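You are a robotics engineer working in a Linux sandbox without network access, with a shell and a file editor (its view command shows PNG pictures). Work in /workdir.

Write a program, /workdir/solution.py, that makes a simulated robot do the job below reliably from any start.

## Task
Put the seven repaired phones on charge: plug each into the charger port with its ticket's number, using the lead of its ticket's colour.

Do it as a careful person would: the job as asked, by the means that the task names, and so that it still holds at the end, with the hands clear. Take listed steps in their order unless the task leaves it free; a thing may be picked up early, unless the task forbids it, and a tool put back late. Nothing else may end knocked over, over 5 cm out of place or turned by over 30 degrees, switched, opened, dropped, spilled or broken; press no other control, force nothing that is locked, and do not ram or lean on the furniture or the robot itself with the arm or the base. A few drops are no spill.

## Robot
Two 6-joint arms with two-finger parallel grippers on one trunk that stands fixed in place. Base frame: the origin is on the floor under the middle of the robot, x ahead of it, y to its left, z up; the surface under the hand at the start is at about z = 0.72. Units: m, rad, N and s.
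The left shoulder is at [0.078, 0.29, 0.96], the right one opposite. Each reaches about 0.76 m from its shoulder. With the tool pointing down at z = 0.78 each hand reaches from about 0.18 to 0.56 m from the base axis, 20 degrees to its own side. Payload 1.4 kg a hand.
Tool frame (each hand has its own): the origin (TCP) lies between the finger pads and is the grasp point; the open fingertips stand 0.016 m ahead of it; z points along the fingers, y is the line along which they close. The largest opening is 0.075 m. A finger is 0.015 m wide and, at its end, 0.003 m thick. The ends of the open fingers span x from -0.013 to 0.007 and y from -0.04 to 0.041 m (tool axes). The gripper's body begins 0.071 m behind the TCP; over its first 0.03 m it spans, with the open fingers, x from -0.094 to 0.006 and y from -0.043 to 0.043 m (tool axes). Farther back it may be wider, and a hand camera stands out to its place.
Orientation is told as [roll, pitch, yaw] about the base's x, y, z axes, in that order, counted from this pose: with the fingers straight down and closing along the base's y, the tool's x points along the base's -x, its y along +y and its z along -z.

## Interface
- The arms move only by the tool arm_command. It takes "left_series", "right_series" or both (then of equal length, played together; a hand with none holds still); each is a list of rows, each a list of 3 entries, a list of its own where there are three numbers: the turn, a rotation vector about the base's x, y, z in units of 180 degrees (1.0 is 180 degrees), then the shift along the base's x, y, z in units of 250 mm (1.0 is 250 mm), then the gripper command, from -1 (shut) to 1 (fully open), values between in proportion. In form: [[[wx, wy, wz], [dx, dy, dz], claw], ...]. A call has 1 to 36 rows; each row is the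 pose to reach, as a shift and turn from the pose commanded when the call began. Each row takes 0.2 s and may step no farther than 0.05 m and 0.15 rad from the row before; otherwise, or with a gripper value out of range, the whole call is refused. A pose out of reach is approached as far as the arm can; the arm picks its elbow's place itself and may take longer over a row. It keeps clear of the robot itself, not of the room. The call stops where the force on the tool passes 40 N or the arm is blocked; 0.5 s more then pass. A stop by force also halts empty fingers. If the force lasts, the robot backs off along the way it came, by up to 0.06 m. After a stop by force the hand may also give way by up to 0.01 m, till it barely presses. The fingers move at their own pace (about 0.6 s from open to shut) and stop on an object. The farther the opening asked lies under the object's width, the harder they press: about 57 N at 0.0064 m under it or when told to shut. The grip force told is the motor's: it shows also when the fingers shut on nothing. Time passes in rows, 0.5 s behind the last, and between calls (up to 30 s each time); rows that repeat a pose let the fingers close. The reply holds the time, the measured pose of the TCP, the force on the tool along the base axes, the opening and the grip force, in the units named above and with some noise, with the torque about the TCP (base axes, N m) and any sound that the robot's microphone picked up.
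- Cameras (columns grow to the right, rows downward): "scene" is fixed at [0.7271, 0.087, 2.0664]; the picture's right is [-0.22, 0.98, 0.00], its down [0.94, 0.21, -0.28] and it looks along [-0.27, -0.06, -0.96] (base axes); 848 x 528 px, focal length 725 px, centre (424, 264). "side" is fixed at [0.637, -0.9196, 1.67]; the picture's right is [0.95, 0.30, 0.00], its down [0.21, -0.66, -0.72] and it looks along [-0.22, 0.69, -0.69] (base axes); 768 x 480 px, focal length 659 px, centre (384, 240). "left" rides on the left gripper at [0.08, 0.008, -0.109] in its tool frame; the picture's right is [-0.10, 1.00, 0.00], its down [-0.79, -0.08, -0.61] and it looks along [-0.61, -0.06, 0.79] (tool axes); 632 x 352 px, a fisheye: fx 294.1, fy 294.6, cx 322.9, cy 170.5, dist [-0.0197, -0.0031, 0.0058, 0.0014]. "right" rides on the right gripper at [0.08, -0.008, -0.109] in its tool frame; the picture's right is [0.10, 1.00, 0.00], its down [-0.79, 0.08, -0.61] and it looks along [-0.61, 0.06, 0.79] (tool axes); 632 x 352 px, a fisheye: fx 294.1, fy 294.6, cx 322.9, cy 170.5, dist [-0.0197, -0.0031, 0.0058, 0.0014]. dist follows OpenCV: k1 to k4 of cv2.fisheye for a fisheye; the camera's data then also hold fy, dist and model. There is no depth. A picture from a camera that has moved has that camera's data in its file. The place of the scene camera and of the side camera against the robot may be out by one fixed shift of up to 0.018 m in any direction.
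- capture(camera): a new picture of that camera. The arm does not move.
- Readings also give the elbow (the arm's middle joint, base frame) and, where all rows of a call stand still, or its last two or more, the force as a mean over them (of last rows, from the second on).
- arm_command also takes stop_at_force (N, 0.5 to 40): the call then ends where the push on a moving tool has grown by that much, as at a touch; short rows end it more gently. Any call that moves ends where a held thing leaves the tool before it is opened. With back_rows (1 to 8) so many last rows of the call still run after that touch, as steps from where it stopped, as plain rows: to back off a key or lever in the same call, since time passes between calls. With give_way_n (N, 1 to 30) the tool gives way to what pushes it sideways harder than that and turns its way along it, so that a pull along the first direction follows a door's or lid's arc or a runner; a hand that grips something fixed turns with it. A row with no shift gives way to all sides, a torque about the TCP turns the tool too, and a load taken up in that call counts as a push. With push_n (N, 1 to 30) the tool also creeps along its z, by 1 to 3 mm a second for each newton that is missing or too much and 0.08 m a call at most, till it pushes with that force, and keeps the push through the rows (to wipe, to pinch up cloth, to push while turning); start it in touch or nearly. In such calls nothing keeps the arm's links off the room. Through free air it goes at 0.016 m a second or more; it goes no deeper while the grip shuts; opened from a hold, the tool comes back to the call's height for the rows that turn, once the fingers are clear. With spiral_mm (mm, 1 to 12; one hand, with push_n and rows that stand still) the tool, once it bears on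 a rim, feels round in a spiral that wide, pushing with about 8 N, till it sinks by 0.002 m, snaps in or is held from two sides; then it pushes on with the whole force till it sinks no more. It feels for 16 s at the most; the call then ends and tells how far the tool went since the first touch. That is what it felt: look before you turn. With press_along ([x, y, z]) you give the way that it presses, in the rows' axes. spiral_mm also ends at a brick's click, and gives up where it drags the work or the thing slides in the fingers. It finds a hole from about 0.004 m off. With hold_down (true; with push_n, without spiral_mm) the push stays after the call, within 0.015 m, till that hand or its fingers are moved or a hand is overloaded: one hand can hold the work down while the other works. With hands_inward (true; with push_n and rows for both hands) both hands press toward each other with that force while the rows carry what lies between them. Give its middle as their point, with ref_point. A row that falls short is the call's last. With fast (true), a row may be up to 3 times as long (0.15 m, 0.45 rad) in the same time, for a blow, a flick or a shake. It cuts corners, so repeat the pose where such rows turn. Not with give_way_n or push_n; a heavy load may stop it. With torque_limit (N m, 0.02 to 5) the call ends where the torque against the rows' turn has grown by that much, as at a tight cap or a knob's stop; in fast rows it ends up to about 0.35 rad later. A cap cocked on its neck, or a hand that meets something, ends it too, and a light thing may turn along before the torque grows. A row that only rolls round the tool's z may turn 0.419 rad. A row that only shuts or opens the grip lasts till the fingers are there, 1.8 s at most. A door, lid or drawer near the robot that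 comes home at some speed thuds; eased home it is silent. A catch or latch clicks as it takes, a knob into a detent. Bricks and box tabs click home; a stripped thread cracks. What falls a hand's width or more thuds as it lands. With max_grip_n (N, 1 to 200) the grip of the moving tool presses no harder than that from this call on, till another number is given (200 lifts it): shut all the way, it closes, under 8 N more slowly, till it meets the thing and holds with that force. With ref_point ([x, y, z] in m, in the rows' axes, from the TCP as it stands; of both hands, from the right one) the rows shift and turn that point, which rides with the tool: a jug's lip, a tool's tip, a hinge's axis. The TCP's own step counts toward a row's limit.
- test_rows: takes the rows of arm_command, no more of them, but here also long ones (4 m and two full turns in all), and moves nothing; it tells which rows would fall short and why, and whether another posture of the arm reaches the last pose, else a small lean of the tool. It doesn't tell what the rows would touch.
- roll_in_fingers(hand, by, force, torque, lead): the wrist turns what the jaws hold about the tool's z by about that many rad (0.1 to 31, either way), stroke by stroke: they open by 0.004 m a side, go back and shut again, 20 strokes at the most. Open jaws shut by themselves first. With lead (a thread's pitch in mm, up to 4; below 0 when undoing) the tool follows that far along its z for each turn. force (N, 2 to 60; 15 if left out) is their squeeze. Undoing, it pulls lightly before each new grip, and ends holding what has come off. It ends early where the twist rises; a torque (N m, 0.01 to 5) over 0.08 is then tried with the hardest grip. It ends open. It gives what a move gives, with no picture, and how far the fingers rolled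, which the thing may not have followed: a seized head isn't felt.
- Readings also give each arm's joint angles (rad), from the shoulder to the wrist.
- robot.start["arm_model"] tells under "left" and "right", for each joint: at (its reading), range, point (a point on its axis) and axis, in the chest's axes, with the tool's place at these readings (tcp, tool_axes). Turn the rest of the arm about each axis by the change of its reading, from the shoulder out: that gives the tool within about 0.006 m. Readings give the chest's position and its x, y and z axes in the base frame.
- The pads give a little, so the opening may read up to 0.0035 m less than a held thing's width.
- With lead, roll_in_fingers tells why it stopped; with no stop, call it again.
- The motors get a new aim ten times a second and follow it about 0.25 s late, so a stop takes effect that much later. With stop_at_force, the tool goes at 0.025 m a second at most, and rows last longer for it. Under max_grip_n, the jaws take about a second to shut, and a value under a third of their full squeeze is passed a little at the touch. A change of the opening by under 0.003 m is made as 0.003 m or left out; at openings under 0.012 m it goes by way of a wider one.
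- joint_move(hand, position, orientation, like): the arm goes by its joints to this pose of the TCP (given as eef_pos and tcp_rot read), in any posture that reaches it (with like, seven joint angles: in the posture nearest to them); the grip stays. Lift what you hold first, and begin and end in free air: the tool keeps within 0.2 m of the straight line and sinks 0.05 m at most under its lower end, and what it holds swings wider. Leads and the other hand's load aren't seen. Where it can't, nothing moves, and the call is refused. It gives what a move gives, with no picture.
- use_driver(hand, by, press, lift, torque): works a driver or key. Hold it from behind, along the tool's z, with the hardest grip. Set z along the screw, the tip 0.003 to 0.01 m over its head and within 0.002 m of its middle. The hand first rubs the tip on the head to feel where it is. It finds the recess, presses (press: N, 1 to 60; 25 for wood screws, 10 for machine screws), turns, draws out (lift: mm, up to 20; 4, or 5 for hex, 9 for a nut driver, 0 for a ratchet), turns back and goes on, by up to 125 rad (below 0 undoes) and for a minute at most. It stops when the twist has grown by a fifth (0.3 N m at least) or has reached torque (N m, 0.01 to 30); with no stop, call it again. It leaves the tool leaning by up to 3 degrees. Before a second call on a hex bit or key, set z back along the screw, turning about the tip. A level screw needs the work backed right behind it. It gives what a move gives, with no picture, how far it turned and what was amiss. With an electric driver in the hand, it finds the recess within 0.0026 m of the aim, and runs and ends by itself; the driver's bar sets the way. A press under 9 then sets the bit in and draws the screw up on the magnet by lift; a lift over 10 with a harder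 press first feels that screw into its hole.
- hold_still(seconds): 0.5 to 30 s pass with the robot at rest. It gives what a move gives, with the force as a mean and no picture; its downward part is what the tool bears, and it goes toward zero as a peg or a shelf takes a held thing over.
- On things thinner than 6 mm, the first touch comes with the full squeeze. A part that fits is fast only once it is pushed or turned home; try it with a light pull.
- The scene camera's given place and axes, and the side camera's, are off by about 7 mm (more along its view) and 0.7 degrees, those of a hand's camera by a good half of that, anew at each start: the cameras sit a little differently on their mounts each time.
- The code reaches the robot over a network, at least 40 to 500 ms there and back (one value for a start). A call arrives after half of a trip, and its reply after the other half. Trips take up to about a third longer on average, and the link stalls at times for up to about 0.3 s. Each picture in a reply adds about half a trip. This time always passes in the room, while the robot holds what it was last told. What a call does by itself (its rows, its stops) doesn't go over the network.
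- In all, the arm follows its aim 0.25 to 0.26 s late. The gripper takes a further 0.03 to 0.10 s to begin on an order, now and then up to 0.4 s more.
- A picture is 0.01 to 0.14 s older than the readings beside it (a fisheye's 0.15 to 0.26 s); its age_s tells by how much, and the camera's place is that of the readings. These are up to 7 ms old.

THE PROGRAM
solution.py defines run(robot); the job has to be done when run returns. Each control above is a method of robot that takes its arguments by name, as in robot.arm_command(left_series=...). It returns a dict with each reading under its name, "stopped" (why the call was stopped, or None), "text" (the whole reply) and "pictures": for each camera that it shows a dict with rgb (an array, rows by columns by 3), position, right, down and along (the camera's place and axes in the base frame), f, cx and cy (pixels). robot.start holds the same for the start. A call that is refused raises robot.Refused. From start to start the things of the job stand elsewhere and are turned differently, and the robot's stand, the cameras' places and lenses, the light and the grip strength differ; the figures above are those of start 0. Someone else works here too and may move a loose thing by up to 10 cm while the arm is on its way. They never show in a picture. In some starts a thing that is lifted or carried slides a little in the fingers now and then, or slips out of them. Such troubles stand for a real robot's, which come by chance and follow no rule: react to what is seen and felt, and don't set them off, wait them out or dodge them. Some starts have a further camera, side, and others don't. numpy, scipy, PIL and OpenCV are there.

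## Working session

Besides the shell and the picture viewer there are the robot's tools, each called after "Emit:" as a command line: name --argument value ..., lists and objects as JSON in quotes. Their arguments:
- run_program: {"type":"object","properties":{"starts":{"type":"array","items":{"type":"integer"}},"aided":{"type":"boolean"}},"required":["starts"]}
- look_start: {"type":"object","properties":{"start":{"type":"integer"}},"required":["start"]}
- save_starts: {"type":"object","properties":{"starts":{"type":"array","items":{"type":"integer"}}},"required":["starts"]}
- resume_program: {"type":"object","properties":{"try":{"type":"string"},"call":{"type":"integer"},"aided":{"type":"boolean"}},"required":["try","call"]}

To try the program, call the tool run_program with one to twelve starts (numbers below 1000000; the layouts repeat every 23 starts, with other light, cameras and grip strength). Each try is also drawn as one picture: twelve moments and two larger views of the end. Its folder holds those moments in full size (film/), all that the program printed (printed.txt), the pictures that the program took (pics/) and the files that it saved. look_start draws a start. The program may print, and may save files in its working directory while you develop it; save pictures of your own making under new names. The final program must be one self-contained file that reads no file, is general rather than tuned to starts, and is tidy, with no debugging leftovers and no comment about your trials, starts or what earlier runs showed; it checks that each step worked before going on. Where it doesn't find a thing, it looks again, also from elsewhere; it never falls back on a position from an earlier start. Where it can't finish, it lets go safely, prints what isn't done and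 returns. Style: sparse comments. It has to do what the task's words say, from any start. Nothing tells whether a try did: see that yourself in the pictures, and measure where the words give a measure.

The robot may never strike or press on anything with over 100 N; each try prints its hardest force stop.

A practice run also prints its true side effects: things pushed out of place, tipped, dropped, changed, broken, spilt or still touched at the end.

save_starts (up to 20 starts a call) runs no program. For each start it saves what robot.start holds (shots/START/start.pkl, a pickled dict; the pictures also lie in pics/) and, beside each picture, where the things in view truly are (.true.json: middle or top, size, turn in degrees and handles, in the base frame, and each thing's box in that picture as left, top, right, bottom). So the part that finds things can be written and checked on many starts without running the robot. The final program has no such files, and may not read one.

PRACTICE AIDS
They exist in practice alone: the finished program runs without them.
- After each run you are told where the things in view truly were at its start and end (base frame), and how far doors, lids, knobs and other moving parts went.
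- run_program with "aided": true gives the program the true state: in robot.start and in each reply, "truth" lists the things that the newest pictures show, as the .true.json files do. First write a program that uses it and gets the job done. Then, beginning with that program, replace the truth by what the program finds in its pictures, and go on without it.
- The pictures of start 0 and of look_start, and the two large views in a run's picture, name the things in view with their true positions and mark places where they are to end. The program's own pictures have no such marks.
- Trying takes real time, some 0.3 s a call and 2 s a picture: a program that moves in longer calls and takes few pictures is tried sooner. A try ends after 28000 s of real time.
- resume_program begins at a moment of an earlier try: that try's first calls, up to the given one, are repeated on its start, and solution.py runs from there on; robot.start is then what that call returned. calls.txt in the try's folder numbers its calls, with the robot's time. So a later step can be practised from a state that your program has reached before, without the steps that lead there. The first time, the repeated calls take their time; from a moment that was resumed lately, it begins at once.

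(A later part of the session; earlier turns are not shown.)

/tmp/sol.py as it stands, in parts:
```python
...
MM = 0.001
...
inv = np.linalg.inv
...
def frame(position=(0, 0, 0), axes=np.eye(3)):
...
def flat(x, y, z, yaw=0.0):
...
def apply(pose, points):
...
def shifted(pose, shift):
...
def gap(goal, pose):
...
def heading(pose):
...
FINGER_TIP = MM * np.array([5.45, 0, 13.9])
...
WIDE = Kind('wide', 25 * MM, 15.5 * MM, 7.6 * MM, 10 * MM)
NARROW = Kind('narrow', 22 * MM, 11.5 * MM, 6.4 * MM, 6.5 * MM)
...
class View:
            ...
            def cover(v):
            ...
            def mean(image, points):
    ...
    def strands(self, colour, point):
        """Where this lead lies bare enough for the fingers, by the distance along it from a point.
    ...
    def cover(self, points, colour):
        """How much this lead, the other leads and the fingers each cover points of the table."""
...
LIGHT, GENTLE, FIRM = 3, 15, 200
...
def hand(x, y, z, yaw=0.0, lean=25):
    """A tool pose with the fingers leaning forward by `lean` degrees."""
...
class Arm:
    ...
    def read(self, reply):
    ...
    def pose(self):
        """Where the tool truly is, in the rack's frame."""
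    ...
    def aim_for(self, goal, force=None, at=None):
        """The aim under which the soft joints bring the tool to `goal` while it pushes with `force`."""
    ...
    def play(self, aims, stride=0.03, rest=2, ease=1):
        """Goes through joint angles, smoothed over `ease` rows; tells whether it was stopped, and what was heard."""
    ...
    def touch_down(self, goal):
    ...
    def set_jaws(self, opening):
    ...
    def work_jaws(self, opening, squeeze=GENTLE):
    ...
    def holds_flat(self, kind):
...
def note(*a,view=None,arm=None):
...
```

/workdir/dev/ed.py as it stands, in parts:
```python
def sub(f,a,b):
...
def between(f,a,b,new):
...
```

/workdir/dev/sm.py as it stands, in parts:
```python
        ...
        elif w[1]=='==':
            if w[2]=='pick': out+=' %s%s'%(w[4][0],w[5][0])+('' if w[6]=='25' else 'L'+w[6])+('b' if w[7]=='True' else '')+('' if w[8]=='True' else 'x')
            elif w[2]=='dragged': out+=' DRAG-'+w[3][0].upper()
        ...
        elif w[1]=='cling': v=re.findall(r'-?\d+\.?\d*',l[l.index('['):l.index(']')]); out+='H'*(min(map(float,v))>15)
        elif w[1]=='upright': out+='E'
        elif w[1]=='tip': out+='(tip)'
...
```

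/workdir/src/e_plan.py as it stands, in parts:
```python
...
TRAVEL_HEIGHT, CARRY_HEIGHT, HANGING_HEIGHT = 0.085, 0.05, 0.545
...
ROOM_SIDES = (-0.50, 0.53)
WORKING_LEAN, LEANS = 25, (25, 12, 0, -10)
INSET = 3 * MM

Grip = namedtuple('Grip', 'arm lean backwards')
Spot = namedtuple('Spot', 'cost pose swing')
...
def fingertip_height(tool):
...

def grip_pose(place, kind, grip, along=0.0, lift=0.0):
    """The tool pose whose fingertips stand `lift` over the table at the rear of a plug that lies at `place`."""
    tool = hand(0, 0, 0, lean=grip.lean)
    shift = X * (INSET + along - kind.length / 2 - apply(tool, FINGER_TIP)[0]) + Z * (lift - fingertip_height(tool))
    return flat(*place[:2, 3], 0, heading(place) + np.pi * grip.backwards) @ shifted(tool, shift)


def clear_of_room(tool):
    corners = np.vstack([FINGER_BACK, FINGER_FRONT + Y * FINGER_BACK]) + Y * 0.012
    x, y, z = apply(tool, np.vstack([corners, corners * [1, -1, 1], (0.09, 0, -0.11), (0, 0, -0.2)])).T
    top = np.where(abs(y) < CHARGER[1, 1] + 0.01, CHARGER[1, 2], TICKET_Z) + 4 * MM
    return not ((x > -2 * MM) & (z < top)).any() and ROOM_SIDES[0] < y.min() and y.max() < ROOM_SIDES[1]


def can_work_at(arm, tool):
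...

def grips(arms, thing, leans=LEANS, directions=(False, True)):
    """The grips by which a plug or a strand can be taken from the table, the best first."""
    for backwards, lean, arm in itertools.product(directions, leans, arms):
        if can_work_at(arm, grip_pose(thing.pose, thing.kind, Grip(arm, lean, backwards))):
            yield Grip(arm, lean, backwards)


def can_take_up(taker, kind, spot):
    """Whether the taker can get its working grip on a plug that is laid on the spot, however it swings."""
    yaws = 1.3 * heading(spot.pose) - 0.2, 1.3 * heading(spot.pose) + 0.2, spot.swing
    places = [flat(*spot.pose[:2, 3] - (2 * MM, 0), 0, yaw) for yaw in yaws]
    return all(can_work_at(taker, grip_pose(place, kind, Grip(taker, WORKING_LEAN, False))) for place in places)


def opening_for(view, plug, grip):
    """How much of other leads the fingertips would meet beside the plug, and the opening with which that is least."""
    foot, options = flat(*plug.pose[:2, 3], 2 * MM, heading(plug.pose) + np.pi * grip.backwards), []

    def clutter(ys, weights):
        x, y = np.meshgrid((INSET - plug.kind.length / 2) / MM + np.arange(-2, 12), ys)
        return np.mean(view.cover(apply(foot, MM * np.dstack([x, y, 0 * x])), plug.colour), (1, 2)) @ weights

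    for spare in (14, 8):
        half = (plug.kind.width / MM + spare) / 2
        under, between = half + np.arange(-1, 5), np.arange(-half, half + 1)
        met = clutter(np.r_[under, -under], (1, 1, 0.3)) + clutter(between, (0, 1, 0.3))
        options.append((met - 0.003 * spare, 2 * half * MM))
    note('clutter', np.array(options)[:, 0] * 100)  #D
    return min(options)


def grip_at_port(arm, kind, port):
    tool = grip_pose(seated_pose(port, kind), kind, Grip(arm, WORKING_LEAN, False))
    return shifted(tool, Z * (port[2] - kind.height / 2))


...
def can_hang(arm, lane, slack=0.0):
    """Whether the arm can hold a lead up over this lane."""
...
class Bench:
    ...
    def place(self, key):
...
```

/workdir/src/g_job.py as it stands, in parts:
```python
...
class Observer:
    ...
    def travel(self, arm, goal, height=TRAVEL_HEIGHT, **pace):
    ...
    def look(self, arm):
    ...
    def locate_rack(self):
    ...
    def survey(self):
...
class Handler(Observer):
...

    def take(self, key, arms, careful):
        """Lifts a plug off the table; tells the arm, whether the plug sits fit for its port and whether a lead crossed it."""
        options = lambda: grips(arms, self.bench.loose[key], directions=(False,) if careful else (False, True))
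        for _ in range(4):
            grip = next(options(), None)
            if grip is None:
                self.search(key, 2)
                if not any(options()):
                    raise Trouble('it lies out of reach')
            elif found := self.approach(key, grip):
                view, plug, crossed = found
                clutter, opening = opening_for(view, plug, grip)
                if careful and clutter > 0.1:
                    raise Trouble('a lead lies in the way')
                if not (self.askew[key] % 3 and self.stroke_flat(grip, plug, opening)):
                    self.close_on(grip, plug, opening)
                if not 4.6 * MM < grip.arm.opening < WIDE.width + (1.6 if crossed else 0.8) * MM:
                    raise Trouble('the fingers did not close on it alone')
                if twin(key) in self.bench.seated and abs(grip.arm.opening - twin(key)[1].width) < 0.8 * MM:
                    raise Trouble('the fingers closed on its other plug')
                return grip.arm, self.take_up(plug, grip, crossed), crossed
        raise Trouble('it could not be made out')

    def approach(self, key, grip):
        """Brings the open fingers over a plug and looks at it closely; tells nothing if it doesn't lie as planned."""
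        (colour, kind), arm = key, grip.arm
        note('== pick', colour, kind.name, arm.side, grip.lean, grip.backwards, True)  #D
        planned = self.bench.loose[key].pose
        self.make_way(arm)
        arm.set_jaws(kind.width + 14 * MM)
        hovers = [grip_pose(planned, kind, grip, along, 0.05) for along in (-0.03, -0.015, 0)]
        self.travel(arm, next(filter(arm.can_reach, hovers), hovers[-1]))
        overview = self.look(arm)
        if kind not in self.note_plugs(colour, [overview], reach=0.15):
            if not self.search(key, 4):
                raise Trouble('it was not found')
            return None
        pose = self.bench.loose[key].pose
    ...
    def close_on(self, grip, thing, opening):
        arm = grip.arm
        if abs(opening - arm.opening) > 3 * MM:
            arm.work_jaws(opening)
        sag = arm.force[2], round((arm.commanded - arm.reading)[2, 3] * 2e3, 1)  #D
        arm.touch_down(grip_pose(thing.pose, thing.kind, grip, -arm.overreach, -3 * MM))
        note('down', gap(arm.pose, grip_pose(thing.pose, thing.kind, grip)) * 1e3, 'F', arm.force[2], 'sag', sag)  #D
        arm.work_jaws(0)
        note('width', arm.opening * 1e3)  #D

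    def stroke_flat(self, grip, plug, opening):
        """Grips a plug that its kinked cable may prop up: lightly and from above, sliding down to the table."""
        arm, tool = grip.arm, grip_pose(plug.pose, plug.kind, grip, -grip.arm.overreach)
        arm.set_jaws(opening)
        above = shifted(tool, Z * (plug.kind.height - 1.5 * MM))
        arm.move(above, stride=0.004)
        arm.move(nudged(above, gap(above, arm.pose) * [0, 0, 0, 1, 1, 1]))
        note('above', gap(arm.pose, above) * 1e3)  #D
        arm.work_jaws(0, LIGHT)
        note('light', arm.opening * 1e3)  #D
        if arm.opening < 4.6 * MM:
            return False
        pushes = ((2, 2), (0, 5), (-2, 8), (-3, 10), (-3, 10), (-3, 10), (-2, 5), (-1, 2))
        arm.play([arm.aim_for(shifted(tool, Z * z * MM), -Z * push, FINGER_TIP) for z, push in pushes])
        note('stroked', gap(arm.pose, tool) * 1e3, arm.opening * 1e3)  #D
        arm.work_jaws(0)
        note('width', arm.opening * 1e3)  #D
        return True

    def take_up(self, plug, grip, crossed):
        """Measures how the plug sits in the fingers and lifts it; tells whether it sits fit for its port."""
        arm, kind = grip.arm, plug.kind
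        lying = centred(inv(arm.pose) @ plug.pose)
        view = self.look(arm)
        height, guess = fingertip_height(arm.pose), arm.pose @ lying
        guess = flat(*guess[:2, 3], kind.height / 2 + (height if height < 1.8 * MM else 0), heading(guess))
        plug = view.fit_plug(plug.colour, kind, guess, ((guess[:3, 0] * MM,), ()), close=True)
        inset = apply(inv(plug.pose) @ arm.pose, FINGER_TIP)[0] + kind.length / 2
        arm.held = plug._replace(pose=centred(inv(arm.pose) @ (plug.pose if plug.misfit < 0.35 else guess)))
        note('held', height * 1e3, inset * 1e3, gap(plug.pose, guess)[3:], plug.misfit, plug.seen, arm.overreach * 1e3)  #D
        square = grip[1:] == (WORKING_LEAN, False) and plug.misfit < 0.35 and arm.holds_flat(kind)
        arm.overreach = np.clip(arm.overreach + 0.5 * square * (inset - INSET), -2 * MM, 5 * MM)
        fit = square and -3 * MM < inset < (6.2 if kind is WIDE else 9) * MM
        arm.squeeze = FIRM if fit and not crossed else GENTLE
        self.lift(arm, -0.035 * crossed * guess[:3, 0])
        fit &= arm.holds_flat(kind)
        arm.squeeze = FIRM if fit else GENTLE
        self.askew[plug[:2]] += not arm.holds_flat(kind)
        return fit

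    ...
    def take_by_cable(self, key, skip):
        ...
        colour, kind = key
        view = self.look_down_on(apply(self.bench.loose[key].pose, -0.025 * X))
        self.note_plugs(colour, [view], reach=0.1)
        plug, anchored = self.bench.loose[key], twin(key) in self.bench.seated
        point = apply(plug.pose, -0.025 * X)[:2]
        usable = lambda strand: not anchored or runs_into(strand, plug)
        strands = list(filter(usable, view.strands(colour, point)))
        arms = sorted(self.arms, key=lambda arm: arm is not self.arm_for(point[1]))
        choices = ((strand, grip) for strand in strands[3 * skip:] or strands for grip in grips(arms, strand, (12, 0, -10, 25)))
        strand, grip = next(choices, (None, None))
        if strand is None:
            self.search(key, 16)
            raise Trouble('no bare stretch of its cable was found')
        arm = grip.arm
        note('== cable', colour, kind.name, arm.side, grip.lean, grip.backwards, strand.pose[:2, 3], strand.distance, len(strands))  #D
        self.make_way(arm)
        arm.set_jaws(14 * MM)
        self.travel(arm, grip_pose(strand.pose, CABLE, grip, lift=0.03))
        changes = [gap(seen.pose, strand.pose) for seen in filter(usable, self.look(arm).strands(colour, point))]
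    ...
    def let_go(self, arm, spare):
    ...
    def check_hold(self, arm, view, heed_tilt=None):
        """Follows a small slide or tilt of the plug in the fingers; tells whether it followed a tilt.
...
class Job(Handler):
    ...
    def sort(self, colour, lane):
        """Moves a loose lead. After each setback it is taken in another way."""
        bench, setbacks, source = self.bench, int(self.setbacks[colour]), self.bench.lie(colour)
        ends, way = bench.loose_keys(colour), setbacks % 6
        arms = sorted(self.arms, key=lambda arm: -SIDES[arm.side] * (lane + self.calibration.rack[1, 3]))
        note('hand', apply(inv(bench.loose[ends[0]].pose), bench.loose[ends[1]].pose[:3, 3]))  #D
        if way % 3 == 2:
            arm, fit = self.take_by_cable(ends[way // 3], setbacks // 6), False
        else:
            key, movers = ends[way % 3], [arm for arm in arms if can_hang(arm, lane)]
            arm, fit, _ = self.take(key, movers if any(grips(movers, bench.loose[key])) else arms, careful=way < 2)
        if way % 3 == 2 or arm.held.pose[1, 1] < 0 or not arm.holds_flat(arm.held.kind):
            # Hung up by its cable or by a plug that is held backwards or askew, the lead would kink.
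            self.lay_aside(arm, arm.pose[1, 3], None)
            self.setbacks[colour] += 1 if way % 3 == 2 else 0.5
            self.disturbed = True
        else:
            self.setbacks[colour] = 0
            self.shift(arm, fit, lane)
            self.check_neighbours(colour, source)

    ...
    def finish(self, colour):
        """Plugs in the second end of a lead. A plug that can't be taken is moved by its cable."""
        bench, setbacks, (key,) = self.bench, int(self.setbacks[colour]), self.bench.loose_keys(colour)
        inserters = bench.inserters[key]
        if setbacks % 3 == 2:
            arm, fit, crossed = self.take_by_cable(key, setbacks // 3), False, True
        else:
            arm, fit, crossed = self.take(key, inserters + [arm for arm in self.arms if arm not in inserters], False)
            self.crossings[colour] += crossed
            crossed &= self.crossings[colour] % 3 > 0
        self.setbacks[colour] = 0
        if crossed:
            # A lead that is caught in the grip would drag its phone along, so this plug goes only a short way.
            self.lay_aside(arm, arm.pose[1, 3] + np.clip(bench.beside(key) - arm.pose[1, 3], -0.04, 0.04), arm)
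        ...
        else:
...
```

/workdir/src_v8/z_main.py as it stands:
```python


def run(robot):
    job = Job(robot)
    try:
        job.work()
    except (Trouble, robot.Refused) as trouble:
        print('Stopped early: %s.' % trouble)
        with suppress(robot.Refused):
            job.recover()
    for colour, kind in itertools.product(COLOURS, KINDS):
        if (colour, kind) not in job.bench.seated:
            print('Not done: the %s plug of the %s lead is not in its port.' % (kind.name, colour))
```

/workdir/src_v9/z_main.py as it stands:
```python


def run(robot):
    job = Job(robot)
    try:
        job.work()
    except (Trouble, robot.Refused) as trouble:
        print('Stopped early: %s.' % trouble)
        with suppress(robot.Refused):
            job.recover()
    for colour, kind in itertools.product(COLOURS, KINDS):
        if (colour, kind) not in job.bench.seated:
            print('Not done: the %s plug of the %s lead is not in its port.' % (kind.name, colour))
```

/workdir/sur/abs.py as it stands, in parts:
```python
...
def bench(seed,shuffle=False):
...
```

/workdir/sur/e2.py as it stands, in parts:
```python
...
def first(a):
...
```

View /workdir/v/a.png

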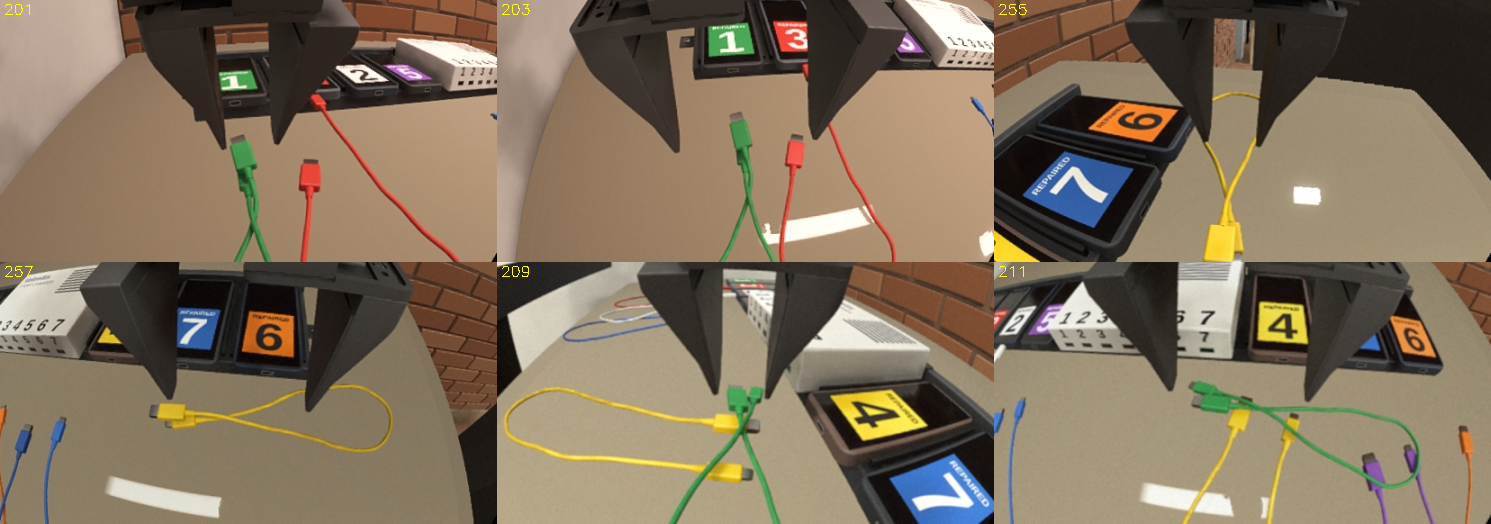

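```bash
cd /workdir; cat > /tmp/e.py <<'E'
exec(open('/workdir/dev/ed.py').read())
sub('e_plan.py',"Grip = namedtuple('Grip', 'arm lean backwards')","Grip = namedtuple('Grip', 'arm lean backwards twist', defaults=(WORKING_LEAN, False, 0.0))")
sub('e_plan.py',"WORKING_LEAN, LEANS = 25, (25, 12, 0, -10)","WORKING_LEAN, LEANS, TWISTS = 25, (25, 12, 0, -10), (0.0, 0.27, -0.27, 0.54, -0.54)")
between('e_plan.py','def grip_pose(','def clear_of_room','''def grip_frame(place, kind, grip):
    """The point of the table that the fingertips' rear corners stand beside, for a plug that lies at `place`."""
    pads = X * (INSET + (5 + 8 * abs(grip.twist)) * MM - kind.length / 2)
    return flat(*place[:2, 3], 0, heading(place) + np.pi * grip.backwards) @ flat(*pads, grip.twist) @ frame(-X * 5 * MM)


def grip_pose(place, kind, grip, along=0.0, lift=0.0):
    """The tool pose whose fingertips stand `lift` over the table at the rear of a plug."""
    tool = hand(0, 0, 0, lean=grip.lean)
    shift = X * (along - apply(tool, FINGER_TIP)[0]) + Z * (lift - fingertip_height(tool))
    return grip_frame(place, kind, grip) @ shifted(tool, shift)


def breadth(kind, grip):
    return (kind.width + 0.012 * np.sin(abs(grip.twist))) / np.cos(grip.twist)


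''')
between('e_plan.py','def grips(','def can_take_up','''def grips(arms, thing, leans=LEANS, directions=(False, True), twists=TWISTS):
    """The grips by which a plug or a strand can be taken from the table, the best first.

    The jaws may stand askew to a plug, since they turn it as they close."""
    for backwards, lean, arm, twist in itertools.product(directions, leans, arms, twists):
        grip = Grip(arm, lean, backwards, twist)
        if can_work_at(arm, grip_pose(thing.pose, thing.kind, grip)):
            yield grip


''')
sub('e_plan.py','Grip(taker, WORKING_LEAN, False)','Grip(taker)')
sub('e_plan.py','Grip(arm, WORKING_LEAN, False)','Grip(arm)')
between('e_plan.py','    foot, options = flat(','    for spare in','''    foot, options = shifted(grip_frame(plug.pose, plug.kind, grip), Z * 2 * MM), []

    def clutter(ys, weights):
        x, y = np.meshgrid(np.arange(-2, 12), ys)
        return np.mean(view.cover(apply(foot, MM * np.dstack([x, y, 0 * x])), plug.colour), (1, 2)) @ weights

''')
sub('e_plan.py','half = (plug.kind.width / MM + spare) / 2','half = (breadth(plug.kind, grip) / MM + spare) / 2')
sub('g_job.py','arm.set_jaws(kind.width + 14 * MM)','arm.set_jaws(breadth(kind, grip) + 14 * MM)')
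sub('g_job.py','grip.lean, grip.backwards, True)','grip.lean, grip.backwards, True, grip.twist)')
sub('g_job.py','grips(arms, strand, (12, 0, -10, 25))','grips(arms, strand, (12, 0, -10, 25), twists=(0.0,))')
sub('g_job.py','square = grip[1:] == (WORKING_LEAN, False) and','square = grip[1:3] == (WORKING_LEAN, False) and')
sub('g_job.py','0.5 * square * (inset - INSET)','0.5 * (square and not grip.twist) * (inset - INSET)')
sub('g_job.py','pushes = ((2, 2), (0, 5), (-2, 8), (-3, 10), (-3, 10), (-3, 10), (-2, 5), (-1, 2))','pushes = ((3, 1), (1, 3), (0, 4), (-1, 5), (-2, 5), (-2, 5), (-2, 5), (-2, 3), (-2, 1))')
sub('g_job.py','self.askew[plug[:2]] += not arm.holds_flat(kind)','self.askew[plug[:2]] += not (crossed or arm.holds_flat(kind))')
s=open('/workdir/dev/sm.py').read()
s=s.replace("+('' if w[8]=='True' else 'x')","+('' if w[8]=='True' else 'x')+('' if len(w)<10 or float(w[9])==0 else 't%d'%(float(w[9])*57.3))").replace("        elif w[1]=='upright'","        elif w[1]=='stroked': out+='S'\n        elif w[1]=='upright'")
open('/workdir/dev/sm.py','w').write(s)
E
python3 /tmp/e.py; cat > dev/tw_main.py <<'E'

def run(robot):
    job = Job(robot)
    job.locate_rack(); job.survey(); b = job.bench
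    for key, twists in ((('yellow', WIDE), (0.27, -0.54, 0.54, -0.8, 0.8, 'S')), (('purple', NARROW), (-0.27, -0.54, 0.54, 'S'))):
        for t in twists:
            arm = job.arms[1]
            try:
                stroke = t == 'S'
                grip = Grip(arm, twist=0.0 if stroke else t)
                found = job.approach(key, grip) or job.approach(key, grip)
                view, plug, crossed = found
                clutter, opening = opening_for(view, plug, grip)
                job.stroke_flat(grip, plug, opening) if stroke else job.close_on(grip, plug, opening)
                note('force', arm.force)
                fit = job.take_up(plug, grip, False)
                note('fit', fit, arm.opening * 1e3)
                arm.squeeze = FIRM
                job.check_hold(arm, job.look(arm))
                tool = flat(*plug.pose[:3, 3], heading(plug.pose)) @ inv(arm.held.pose)
                job.travel(arm, shifted(tool, Z * 0.012), CARRY_HEIGHT, rest=0)
                arm.touch_down(shifted(tool, -Z * MM))
                job.let_go(arm, 14 * MM)
            except (Trouble, TypeError) as e:
                note('!!', e); job.let_go(arm, 14 * MM)
E
dev/build.sh dev/tw_main.py
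```

```text
built
```

Emit:
run_program --starts '[116,112]'

```text
start 116: the program ran to its end; ended at 252 s after 143 calls; force stops 0; side effects: none; picture: runs/034_start116/film.png
truly, at the start (base frame, m): green lead middle [0.2, 0.175, 0.722]; wide green plug middle [0.321, 0.22, 0.724], turned -80.0 degrees; narrow green plug middle [0.327, 0.178, 0.724], turned -74.0 degrees; red lead middle [0.153, 0.412, 0.721]; wide red plug middle [0.277, 0.448, 0.724], turned -84.0 degrees; narrow red plug middle [0.281, 0.4, 0.723], turned -84.0 degrees; white lead middle [0.224, -0.042, 0.722]; wide white plug middle [0.351, -0.021, 0.724], turned -91.0 degrees; narrow white plug middle [0.35, -0.069, 0.723], turned -91.0 degrees; purple lead middle [0.186, -0.318, 0.722]; wide purple plug middle [0.284, -0.235, 0.724], turned -61.0 degrees; narrow purple plug middle [0.308, -0.277, 0.723], turned -61.0 degrees; yellow lead middle [0.242, -0.166, 0.722]; wide yellow plug middle [0.371, -0.168, 0.724], turned -102.0 degrees; narrow yellow plug middle [0.361, -0.215, 0.723], turned -102.0 degrees; blue lead middle [0.256, 0.3, 0.722]
truly, at the end (base frame, m): green lead middle [0.2, 0.175, 0.722]; wide green plug middle [0.321, 0.22, 0.724], turned -80.0 degrees; narrow green plug middle [0.327, 0.178, 0.724], turned -74.0 degrees; red lead middle [0.153, 0.412, 0.721]; wide red plug middle [0.277, 0.448, 0.724], turned -84.0 degrees; narrow red plug middle [0.281, 0.4, 0.723], turned -84.0 degrees; white lead middle [0.224, -0.042, 0.722]; wide white plug middle [0.351, -0.021, 0.724], turned -91.0 degrees; narrow white plug middle [0.35, -0.069, 0.723], turned -91.0 degrees; purple lead middle [0.193, -0.324, 0.722]; wide purple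 plug middle [0.284, -0.235, 0.724], turned -61.0 degrees; narrow purple plug middle [0.314, -0.273, 0.723], turned -58.0 degrees; yellow lead middle [0.251, -0.151, 0.722]; wide yellow plug middle [0.381, -0.169, 0.724], turned -110.0 degrees; narrow yellow plug middle [0.361, -0.215, 0.723], turned -104.0 degrees; blue lead middle [0.256, 0.3, 0.722]
real 263 s

start 112: the program ran to its end; ended at 289 s after 158 calls; force stops 0; side effects: none; picture: runs/034_start112/film.png
truly, at the start (base frame, m): green lead middle [0.297, 0.209, 0.723]; wide green plug middle [0.416, 0.208, 0.724], turned -103.0 degrees; narrow green plug middle [0.427, 0.165, 0.723], turned -100.0 degrees; red lead middle [0.381, 0.34, 0.723]; wide red plug middle [0.484, 0.419, 0.724], turned -63.0 degrees; narrow red plug middle [0.503, 0.377, 0.723], turned -68.0 degrees; white lead middle [0.366, -0.016, 0.722]; wide white plug middle [0.495, -0.021, 0.724], turned -103.0 degrees; narrow white plug middle [0.485, -0.068, 0.723], turned -103.0 degrees; purple lead middle [0.344, -0.312, 0.722]; wide purple plug middle [0.467, -0.271, 0.724], turned -83.0 degrees; narrow purple plug middle [0.474, -0.319, 0.723], turned -83.0 degrees; yellow lead middle [0.376, -0.151, 0.722]; wide yellow plug middle [0.501, -0.116, 0.724], turned -85.0 degrees; narrow yellow plug middle [0.505, -0.164, 0.723], turned -85.0 degrees; blue lead middle [0.35, 0.278, 0.723]
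truly, at the end (base frame, m): green lead middle [0.297, 0.209, 0.723]; wide green plug middle [0.416, 0.208, 0.724], turned -103.0 degrees; narrow green plug middle [0.427, 0.165, 0.723], turned -100.0 degrees; red lead middle [0.381, 0.34, 0.723]; wide red plug middle [0.484, 0.419, 0.724], turned -63.0 degrees; narrow red plug middle [0.503, 0.377, 0.723], turned -68.0 degrees; white lead middle [0.366, -0.016, 0.722]; wide white plug middle [0.495, -0.021, 0.724], turned -103.0 degrees; narrow white plug middle [0.485, -0.068, 0.723], turned -103.0 degrees; purple lead middle [0.345, -0.318, 0.722]; wide purple plug middle [0.467, -0.271, 0.724], turned -83.0 degrees; narrow purple plug middle [0.472, -0.317, 0.723], turned -80.0 degrees; yellow lead middle [0.388, -0.146, 0.722]; wide yellow plug middle [0.522, -0.104, 0.724], turned -71.0 degrees; narrow yellow plug middle [0.505, -0.164, 0.723], turned -85.0 degrees; blue lead middle [0.35, 0.278, 0.723]
real 305 s
```

```bash
cd /workdir; for r in 116 112; do awk '$2=="=="{printf "\n%s tw %s:",$5,$10} $2=="width"||$2=="light"{printf " %s %s",$2,$3} $2=="held"{printf " | %s h %s inset %s misfit %s",$1,$3,$4,$(NF-2)} $2=="fit"{printf " fit %s %s",$3,$4} $2=="hold"{printf " pitch %s %s",$(NF-1),$NF} $2=="force"||$2=="stroked"||$2=="!!"{$1="";printf "%s",$0}' runs/034_start$r/notes.txt; done; python3 dev/vn.py v/a.png 2 6 120 110 runs/034_start116 $(awk '$2=="held"{print $1}' runs/034_start116/notes.txt | head -9) runs/034_start112 $(awk '$2=="held"{print $1}' runs/034_start112/notes.txt | head -9)
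```

```text
wide tw 0.27: width 15.2 force [0.1 0.3 3. ] | 33 h -0.4065 inset 1.077 misfit 0.01167 fit True 14.6 pitch -0.7644 0.00648
wide tw -0.54: width 15.2 force [-2. -0.1 2.1] | 46 h -0.3846 inset 7.678 misfit 0.01539 fit False 15.2 pitch 0.3834 0.008743
wide tw 0.54: width 15.2 force [0.5 0.2 1.9] | 59 h -0.3862 inset 0.2877 misfit 0.01005 fit True 14.6 pitch -0.3981 0.004549
wide tw -0.8: width 15.2 force [-0.4 -1.2 2.1] | 72 h -0.3614 inset -8.377 misfit 0.05816 fit False 15.2 pitch -1.019 0.02661
wide tw 0.8: width 28.2 force [-700. 400. 300.]mm | 85 h -0.6144 inset 6.86 misfit 0.5884 fit False 28.2 pitch 10.94 0.402 !! it slid in the fingers
wide tw 0: light 15.5 stroked [-0.56 -1.35 0.47 0.52 -0.18 1.95] 15.5 width 15.2 force [0.1 0.1 4.4] | 99 h 2.93 inset 2.634 misfit 0.01441 fit True 14.6 pitch -0.3692 0.007027
narrow tw -0.27:
narrow tw -0.27: !! cannot unpack non-iterable NoneType object
narrow tw -0.54: !! the right arm was stopped on its way
narrow tw 0.54: width 10.9 force [-0.6 -0.3 4.4] | 121 h -0.4771 inset 8.108 misfit 0.02909 fit True 10.9 pitch 2.795 0.0103
narrow tw 0: light 11.2 stroked [-0.59 4.91 -1.41 -0.04 1.06 0.74] 11.2 width 11.2 force [-2.7 -2.1 10.7] | 137 h 1.469 inset 4.722 misfit 0.02744 fit True 10.9 pitch 2.173 0.009207
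wide tw 0.27: width 15.1 force [-1.7 -1. 1.9] | 33 h -0.7245 inset 3.034 misfit 0.01205 fit True 14.6 pitch 0.07573 0.00364
wide tw -0.54: width 15.1 force [-0.6 -0.6 1.3] | 46 h -0.7423 inset 2.415 misfit 0.00996 fit True 14.6 pitch -1.852 0.003273
wide tw 0.54: width 15.4 force [-800. 400. 400.]mm | 59 h -0.7772 inset 4.358 misfit 0.01227 fit True 14.8 pitch -0.8161 0.004449
wide tw -0.8: width 28.6 force [-1.9 -1.4 1.8] | 72 h -0.6511 inset 6.36 misfit 0.5958 fit False 28.6 pitch 10.38 0.457 !! it slid in the fingers
wide tw 0.8: width 2 force [-1.2 -0.1 1.9] | 83 h 0.9932 inset -1.828 misfit 0.695 fit False 2.2 pitch -101.9 0.4814 !! it slid in the fingers
wide tw 0: light 15.4 stroked [-1.73 6.29 2.14 -1.49 -1.85 0. ] 15.4 width 15.1 force [-1.9 -0.9 3.3] | 97 h 0.4127 inset 0.08022 misfit 0.01224 fit True 14.6 pitch 0.3986 0.002495
narrow tw -0.27: width 11.2 force [-2.3 0.5 1.4] | 110 h -0.2313 inset 7.32 misfit 0.02301 fit True 10.9 pitch 2.176 0.006022
narrow tw -0.54: width 11.2 force [0.4 0.2 2.3] | 123 h -0.6904 inset 12.27 misfit 0.02571 fit False 11.2 pitch 2.699 0.0057
narrow tw 0.54: width 11.2 force [-700. -800. 700.]mm | 136 h -0.196 inset 2.922 misfit 0.01868 fit True 10.9 pitch 0.8032 0.005288
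narrow tw 0: light 11.5 stroked [4.67 1.33 2.47 0.61 1.2 2.65] 11.5 width 10.9 force [-2.4 0.4 4.5] | 152 h 3.107 inset 3.406 misfit 0.01582 fit True 10.6 pitch 0.8464 0.006516
```

View /workdir/v/a.png

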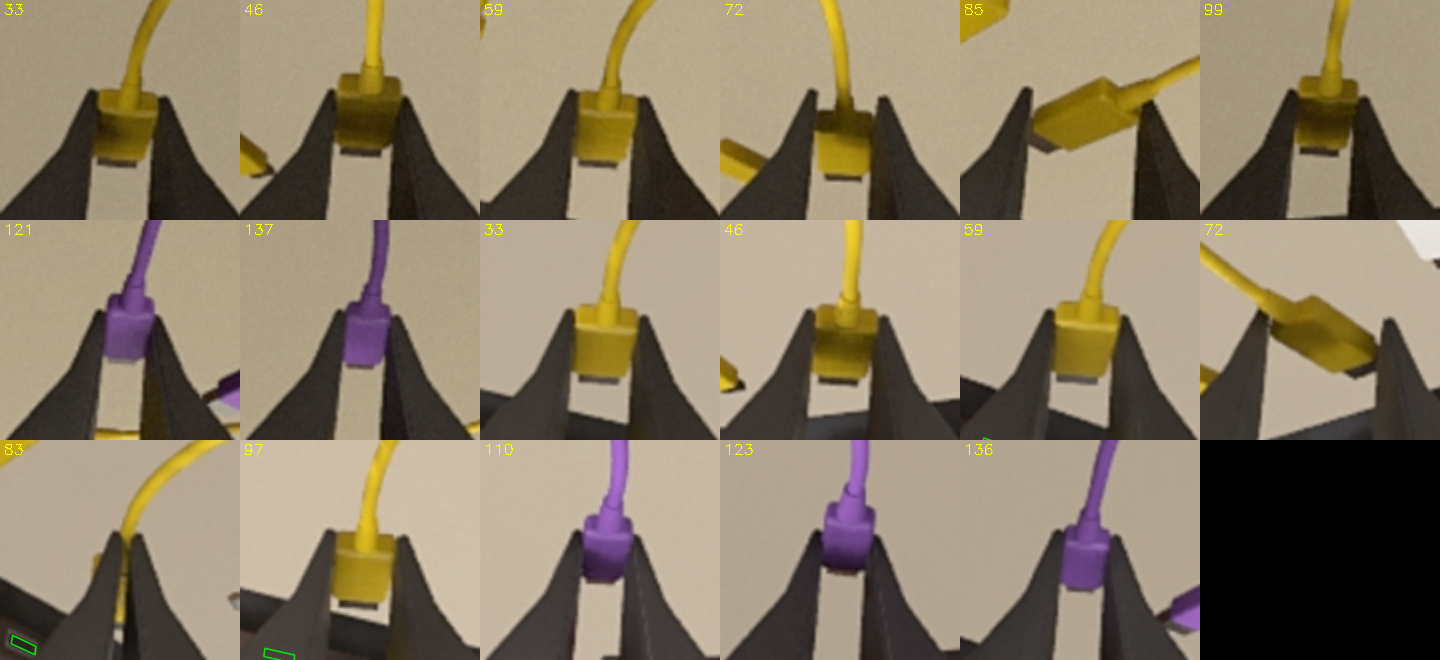

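```bash
cd /workdir; cat > /tmp/e.py <<'E'
exec(open('/workdir/dev/ed.py').read())
sub('e_plan.py',"(0.0, 0.27, -0.27, 0.54, -0.54)","(0.0, 0.17, -0.17, 0.34, -0.34, 0.5, -0.5)")
sub('e_plan.py',"(5 + 8 * abs(grip.twist))","(5 + 4 * abs(grip.twist))")
between('e_plan.py','def grips(','def can_take_up','''def grips(choices, thing, leans=LEANS, directions=(False, True), twists=TWISTS):
    """The grips by which a plug or a strand can be taken from the table, the best first; `choices` are groups of arms.

    The jaws may stand askew to a plug, since they turn it as they close."""
    for backwards, arms, lean, twist in itertools.product(directions, choices, leans, twists):
        for grip in (Grip(arm, lean, backwards, twist) for arm in arms):
            if can_work_at(grip.arm, grip_pose(thing.pose, thing.kind, grip)):
                yield grip


''')
sub('g_job.py','''    def take(self, key, arms, careful):
        """Lifts a plug off the table; tells the arm, whether the plug sits fit for its port and whether a lead crossed it."""
        options = lambda: grips(arms, self''','''    def take(self, key, arms, careful):
        """Lifts a plug off the table, with one of these arms if it can.

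        Tells the arm, whether the plug sits fit for its port and whether a lead crossed it."""
        choices = arms, [arm for arm in self.arms if arm not in arms]
        options = lambda: grips(choices, self''')
sub('g_job.py','''        choices = ((strand, grip) for strand in strands[3 * skip:] or strands for grip in grips(arms, strand, (12, 0, -10, 25), twists=(0.0,)))
''','''        choices = ((strand, grip) for strand in strands[3 * skip:] or strands
                   for grip in grips([arms], strand, (12, 0, -10, 25), twists=(0.0,)))
''')
sub('g_job.py','''            key, movers = ends[way % 3], [arm for arm in arms if can_hang(arm, lane)]
            arm, fit, _ = self.take(key, movers if any(grips(movers, bench.loose[key])) else arms, careful=way < 2)
''','''            arm, fit, _ = self.take(ends[way % 3], [arm for arm in arms if can_hang(arm, lane)], careful=way < 2)
''')
sub('g_job.py','self.take(key, inserters + [arm for arm in self.arms if arm not in inserters], False)','self.take(key, inserters, careful=False)')
between('g_job.py','        pushes = ((3, 1)',"        arm.work_jaws(0)\n        note('width', arm.opening * 1e3)  #D\n        return True",'''        for push in (4, 6, 8):
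            shares = (0.3, 0.6, 0.8, 1, 1, 1, 0.6, 0.2)
            arm.play([arm.aim_for(shifted(tool, -Z * 2 * MM * share), -Z * push * share, FINGER_TIP) for share in shares])
            note('stroked', gap(arm.pose, tool) * 1e3, arm.opening * 1e3, arm.force)  #D
            if fingertip_height(arm.pose) < MM:
                break
''')
E
python3 /tmp/e.py; dev/build.sh && python3 dev/lint.py; awk '$1>=437 && $1<=520' runs/033_start121/notes.txt | grep 'put\|plug green nar\|pick\|####' | cut -c1-120;  awk '$1>=233 && $1<=240' runs/033_start120/notes.txt | grep 'put\|plug yel\|pick\|####' | cut -c1-120
```

```text
built
unused: []
unused defs: ['__getattr__']
437 #### turn green 0.424 0 [('g', 0.42), ('r', 0.34), ('w', 0.25), ('b', -0.22), ('w', 0.26), ('p', 0.18)]
437 == pick green narrow right 25 False True
440 plug green narrow [-84.8  -1.7]mm 6.01 0.02218 0.9964 2
453 put [-85. -42.]mm 0
459 #### turn green 0.05 0 [('g', 0.05), ('g', 0.42), ('r', 0.34), ('w', 0.25), ('b', -0.22), ('w', 0.26), ('p', 0.18)]
459 == pick green narrow right 25 False True
461 plug green narrow [-83.8 -42.6]mm 2.125 0.02285 0.9991 2
474 put [-85.  28.]mm 0
478 #### turn green 0.424 0 [('g', 0.42), ('r', 0.34), ('w', 0.25), ('b', -0.22), ('w', 0.26), ('p', 0.18)]
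478 == pick green narrow right 25 False True
480 plug green narrow [-83.6  26.4]mm 1.086 0.02194 0.999 2
493 put [-115.  -42.]mm 0
499 #### turn green 0.05 0 [('g', 0.05), ('g', 0.42), ('r', 0.34), ('w', 0.25), ('b', -0.22), ('w', 0.26), ('p', 0.18)]
499 == pick green narrow right 25 False True
501 plug green narrow [-113.7  -40.5]mm 7.297 0.01977 1 2
514 put [-115.   28.]mm 0
518 #### turn green 0.424 0 [('g', 0.42), ('r', 0.34), ('w', 0.25), ('b', -0.22), ('w', 0.26), ('p', 0.18)]
518 == pick green narrow left 25 False True
233 #### turn yellow -0.135 0 [('y', -0.14), ('o', -0.3), ('b', -0.22)]
236 plug yellow narrow [  -6.6 -299.8]mm -21.26 0.0109 0.9803 2
236 plug yellow wide [ -99.  -135.9]mm 77.49 0.01501 1 2
236 #### turn yellow -0.135 1 [('y', -0.14), ('o', -0.3), ('b', -0.22)]
236 == pick yellow wide right 25 False True
238 plug yellow wide [ -98.3 -136.2]mm 77.26 0.02136 0.9941 1
```

```bash
cd /workdir && wc -l solution.py src/*.py && ls runs | tail -5 && cat dev/build.sh dev/final.sh dev/tail.py
```

```text
  2012 solution.py
   208 src/a_geometry.py
   104 src/b_rack.py
   305 src/c_view.py
   203 src/d_arm.py
   322 src/e_plan.py
    97 src/f_insert.py
   734 src/g_job.py
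    13 src/z_main.py
  3998 total
033_start121
033_start122
033_start123
034_start112
034_start116
#!/bin/bash
# build.sh [main file]
set -e
cd /workdir; cat src/[a-y]_*.py ${1:-src/z_main.py} dev/tail.py > /tmp/sol.py; python3 -c "
import runpy; assert 'run' in runpy.run_path('/tmp/sol.py')"; python3 -m pyflakes /tmp/sol.py 2>/dev/null | grep -i undefined || true; cp /tmp/sol.py solution.py; echo built
#!/bin/bash
# the program without its debugging lines
set -e
cd /workdir; cat src/[a-y]_*.py src/z_main.py | grep -v '#D$' > /tmp/final.py
python3 -c "
import runpy; assert 'run' in runpy.run_path('/tmp/final.py')"; ! grep -n 'note(' /tmp/final.py
cp /tmp/final.py ${1:-solution.py}; wc -l /tmp/final.py

import pickle as _pk, time as _t
_CAP=900; _LOG=[]; _N=[0]; _ROBOT=[None]
np.set_printoptions(precision=2,suppress=True,linewidth=200)
def _fmt(a):
    if isinstance(a,(float,np.floating)): return '%.4g'%a
    if isinstance(a,np.ndarray) and abs(a).max()<1 and a.size<4: return str(np.round(a*1e3,1))+'mm'
    return str(a)
def note(*a,view=None,arm=None):
    line='%d %s'%(_N[0],' '.join(map(_fmt,a))); rec=dict(line=line,call=_N[0])
    if view is not None: rec.update(jpg=cv2.imencode('.png',view.rgb)[1],pose=view.pose,mount=arm.mount,opening=arm.opening,side=arm.side,held=arm.held and (arm.held.colour,arm.held.kind.name,arm.held.pose),rack=arm.calibration.parts(arm.side)[0],truth=_ROBOT[0].truth)
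    _LOG.append(rec)
class _Spy:
    def __init__(s,r): s.r=r; s.start=r.start; s.Refused=r.Refused; s.truth=None
    def __getattr__(s,n):
        def f(**k):
            if _N[0]>=_CAP: raise SystemError('call cap')
            _N[0]+=1; rep=getattr(s.r,n)(**k); s.truth=rep.get('truth'); s.last=rep; return rep
        return f
_run=run
def run(robot):
    _ROBOT[0]=_Spy(robot); t=_t.time()
    try: _run(_ROBOT[0])
    except SystemError as e: print(e)
    finally:
        open('notes.txt','w').write('\n'.join(r['line'] for r in _LOG)+'\n'); _pk.dump(_LOG,open('notes.pkl','wb')); print('real %d s'%(_t.time()-t))
```

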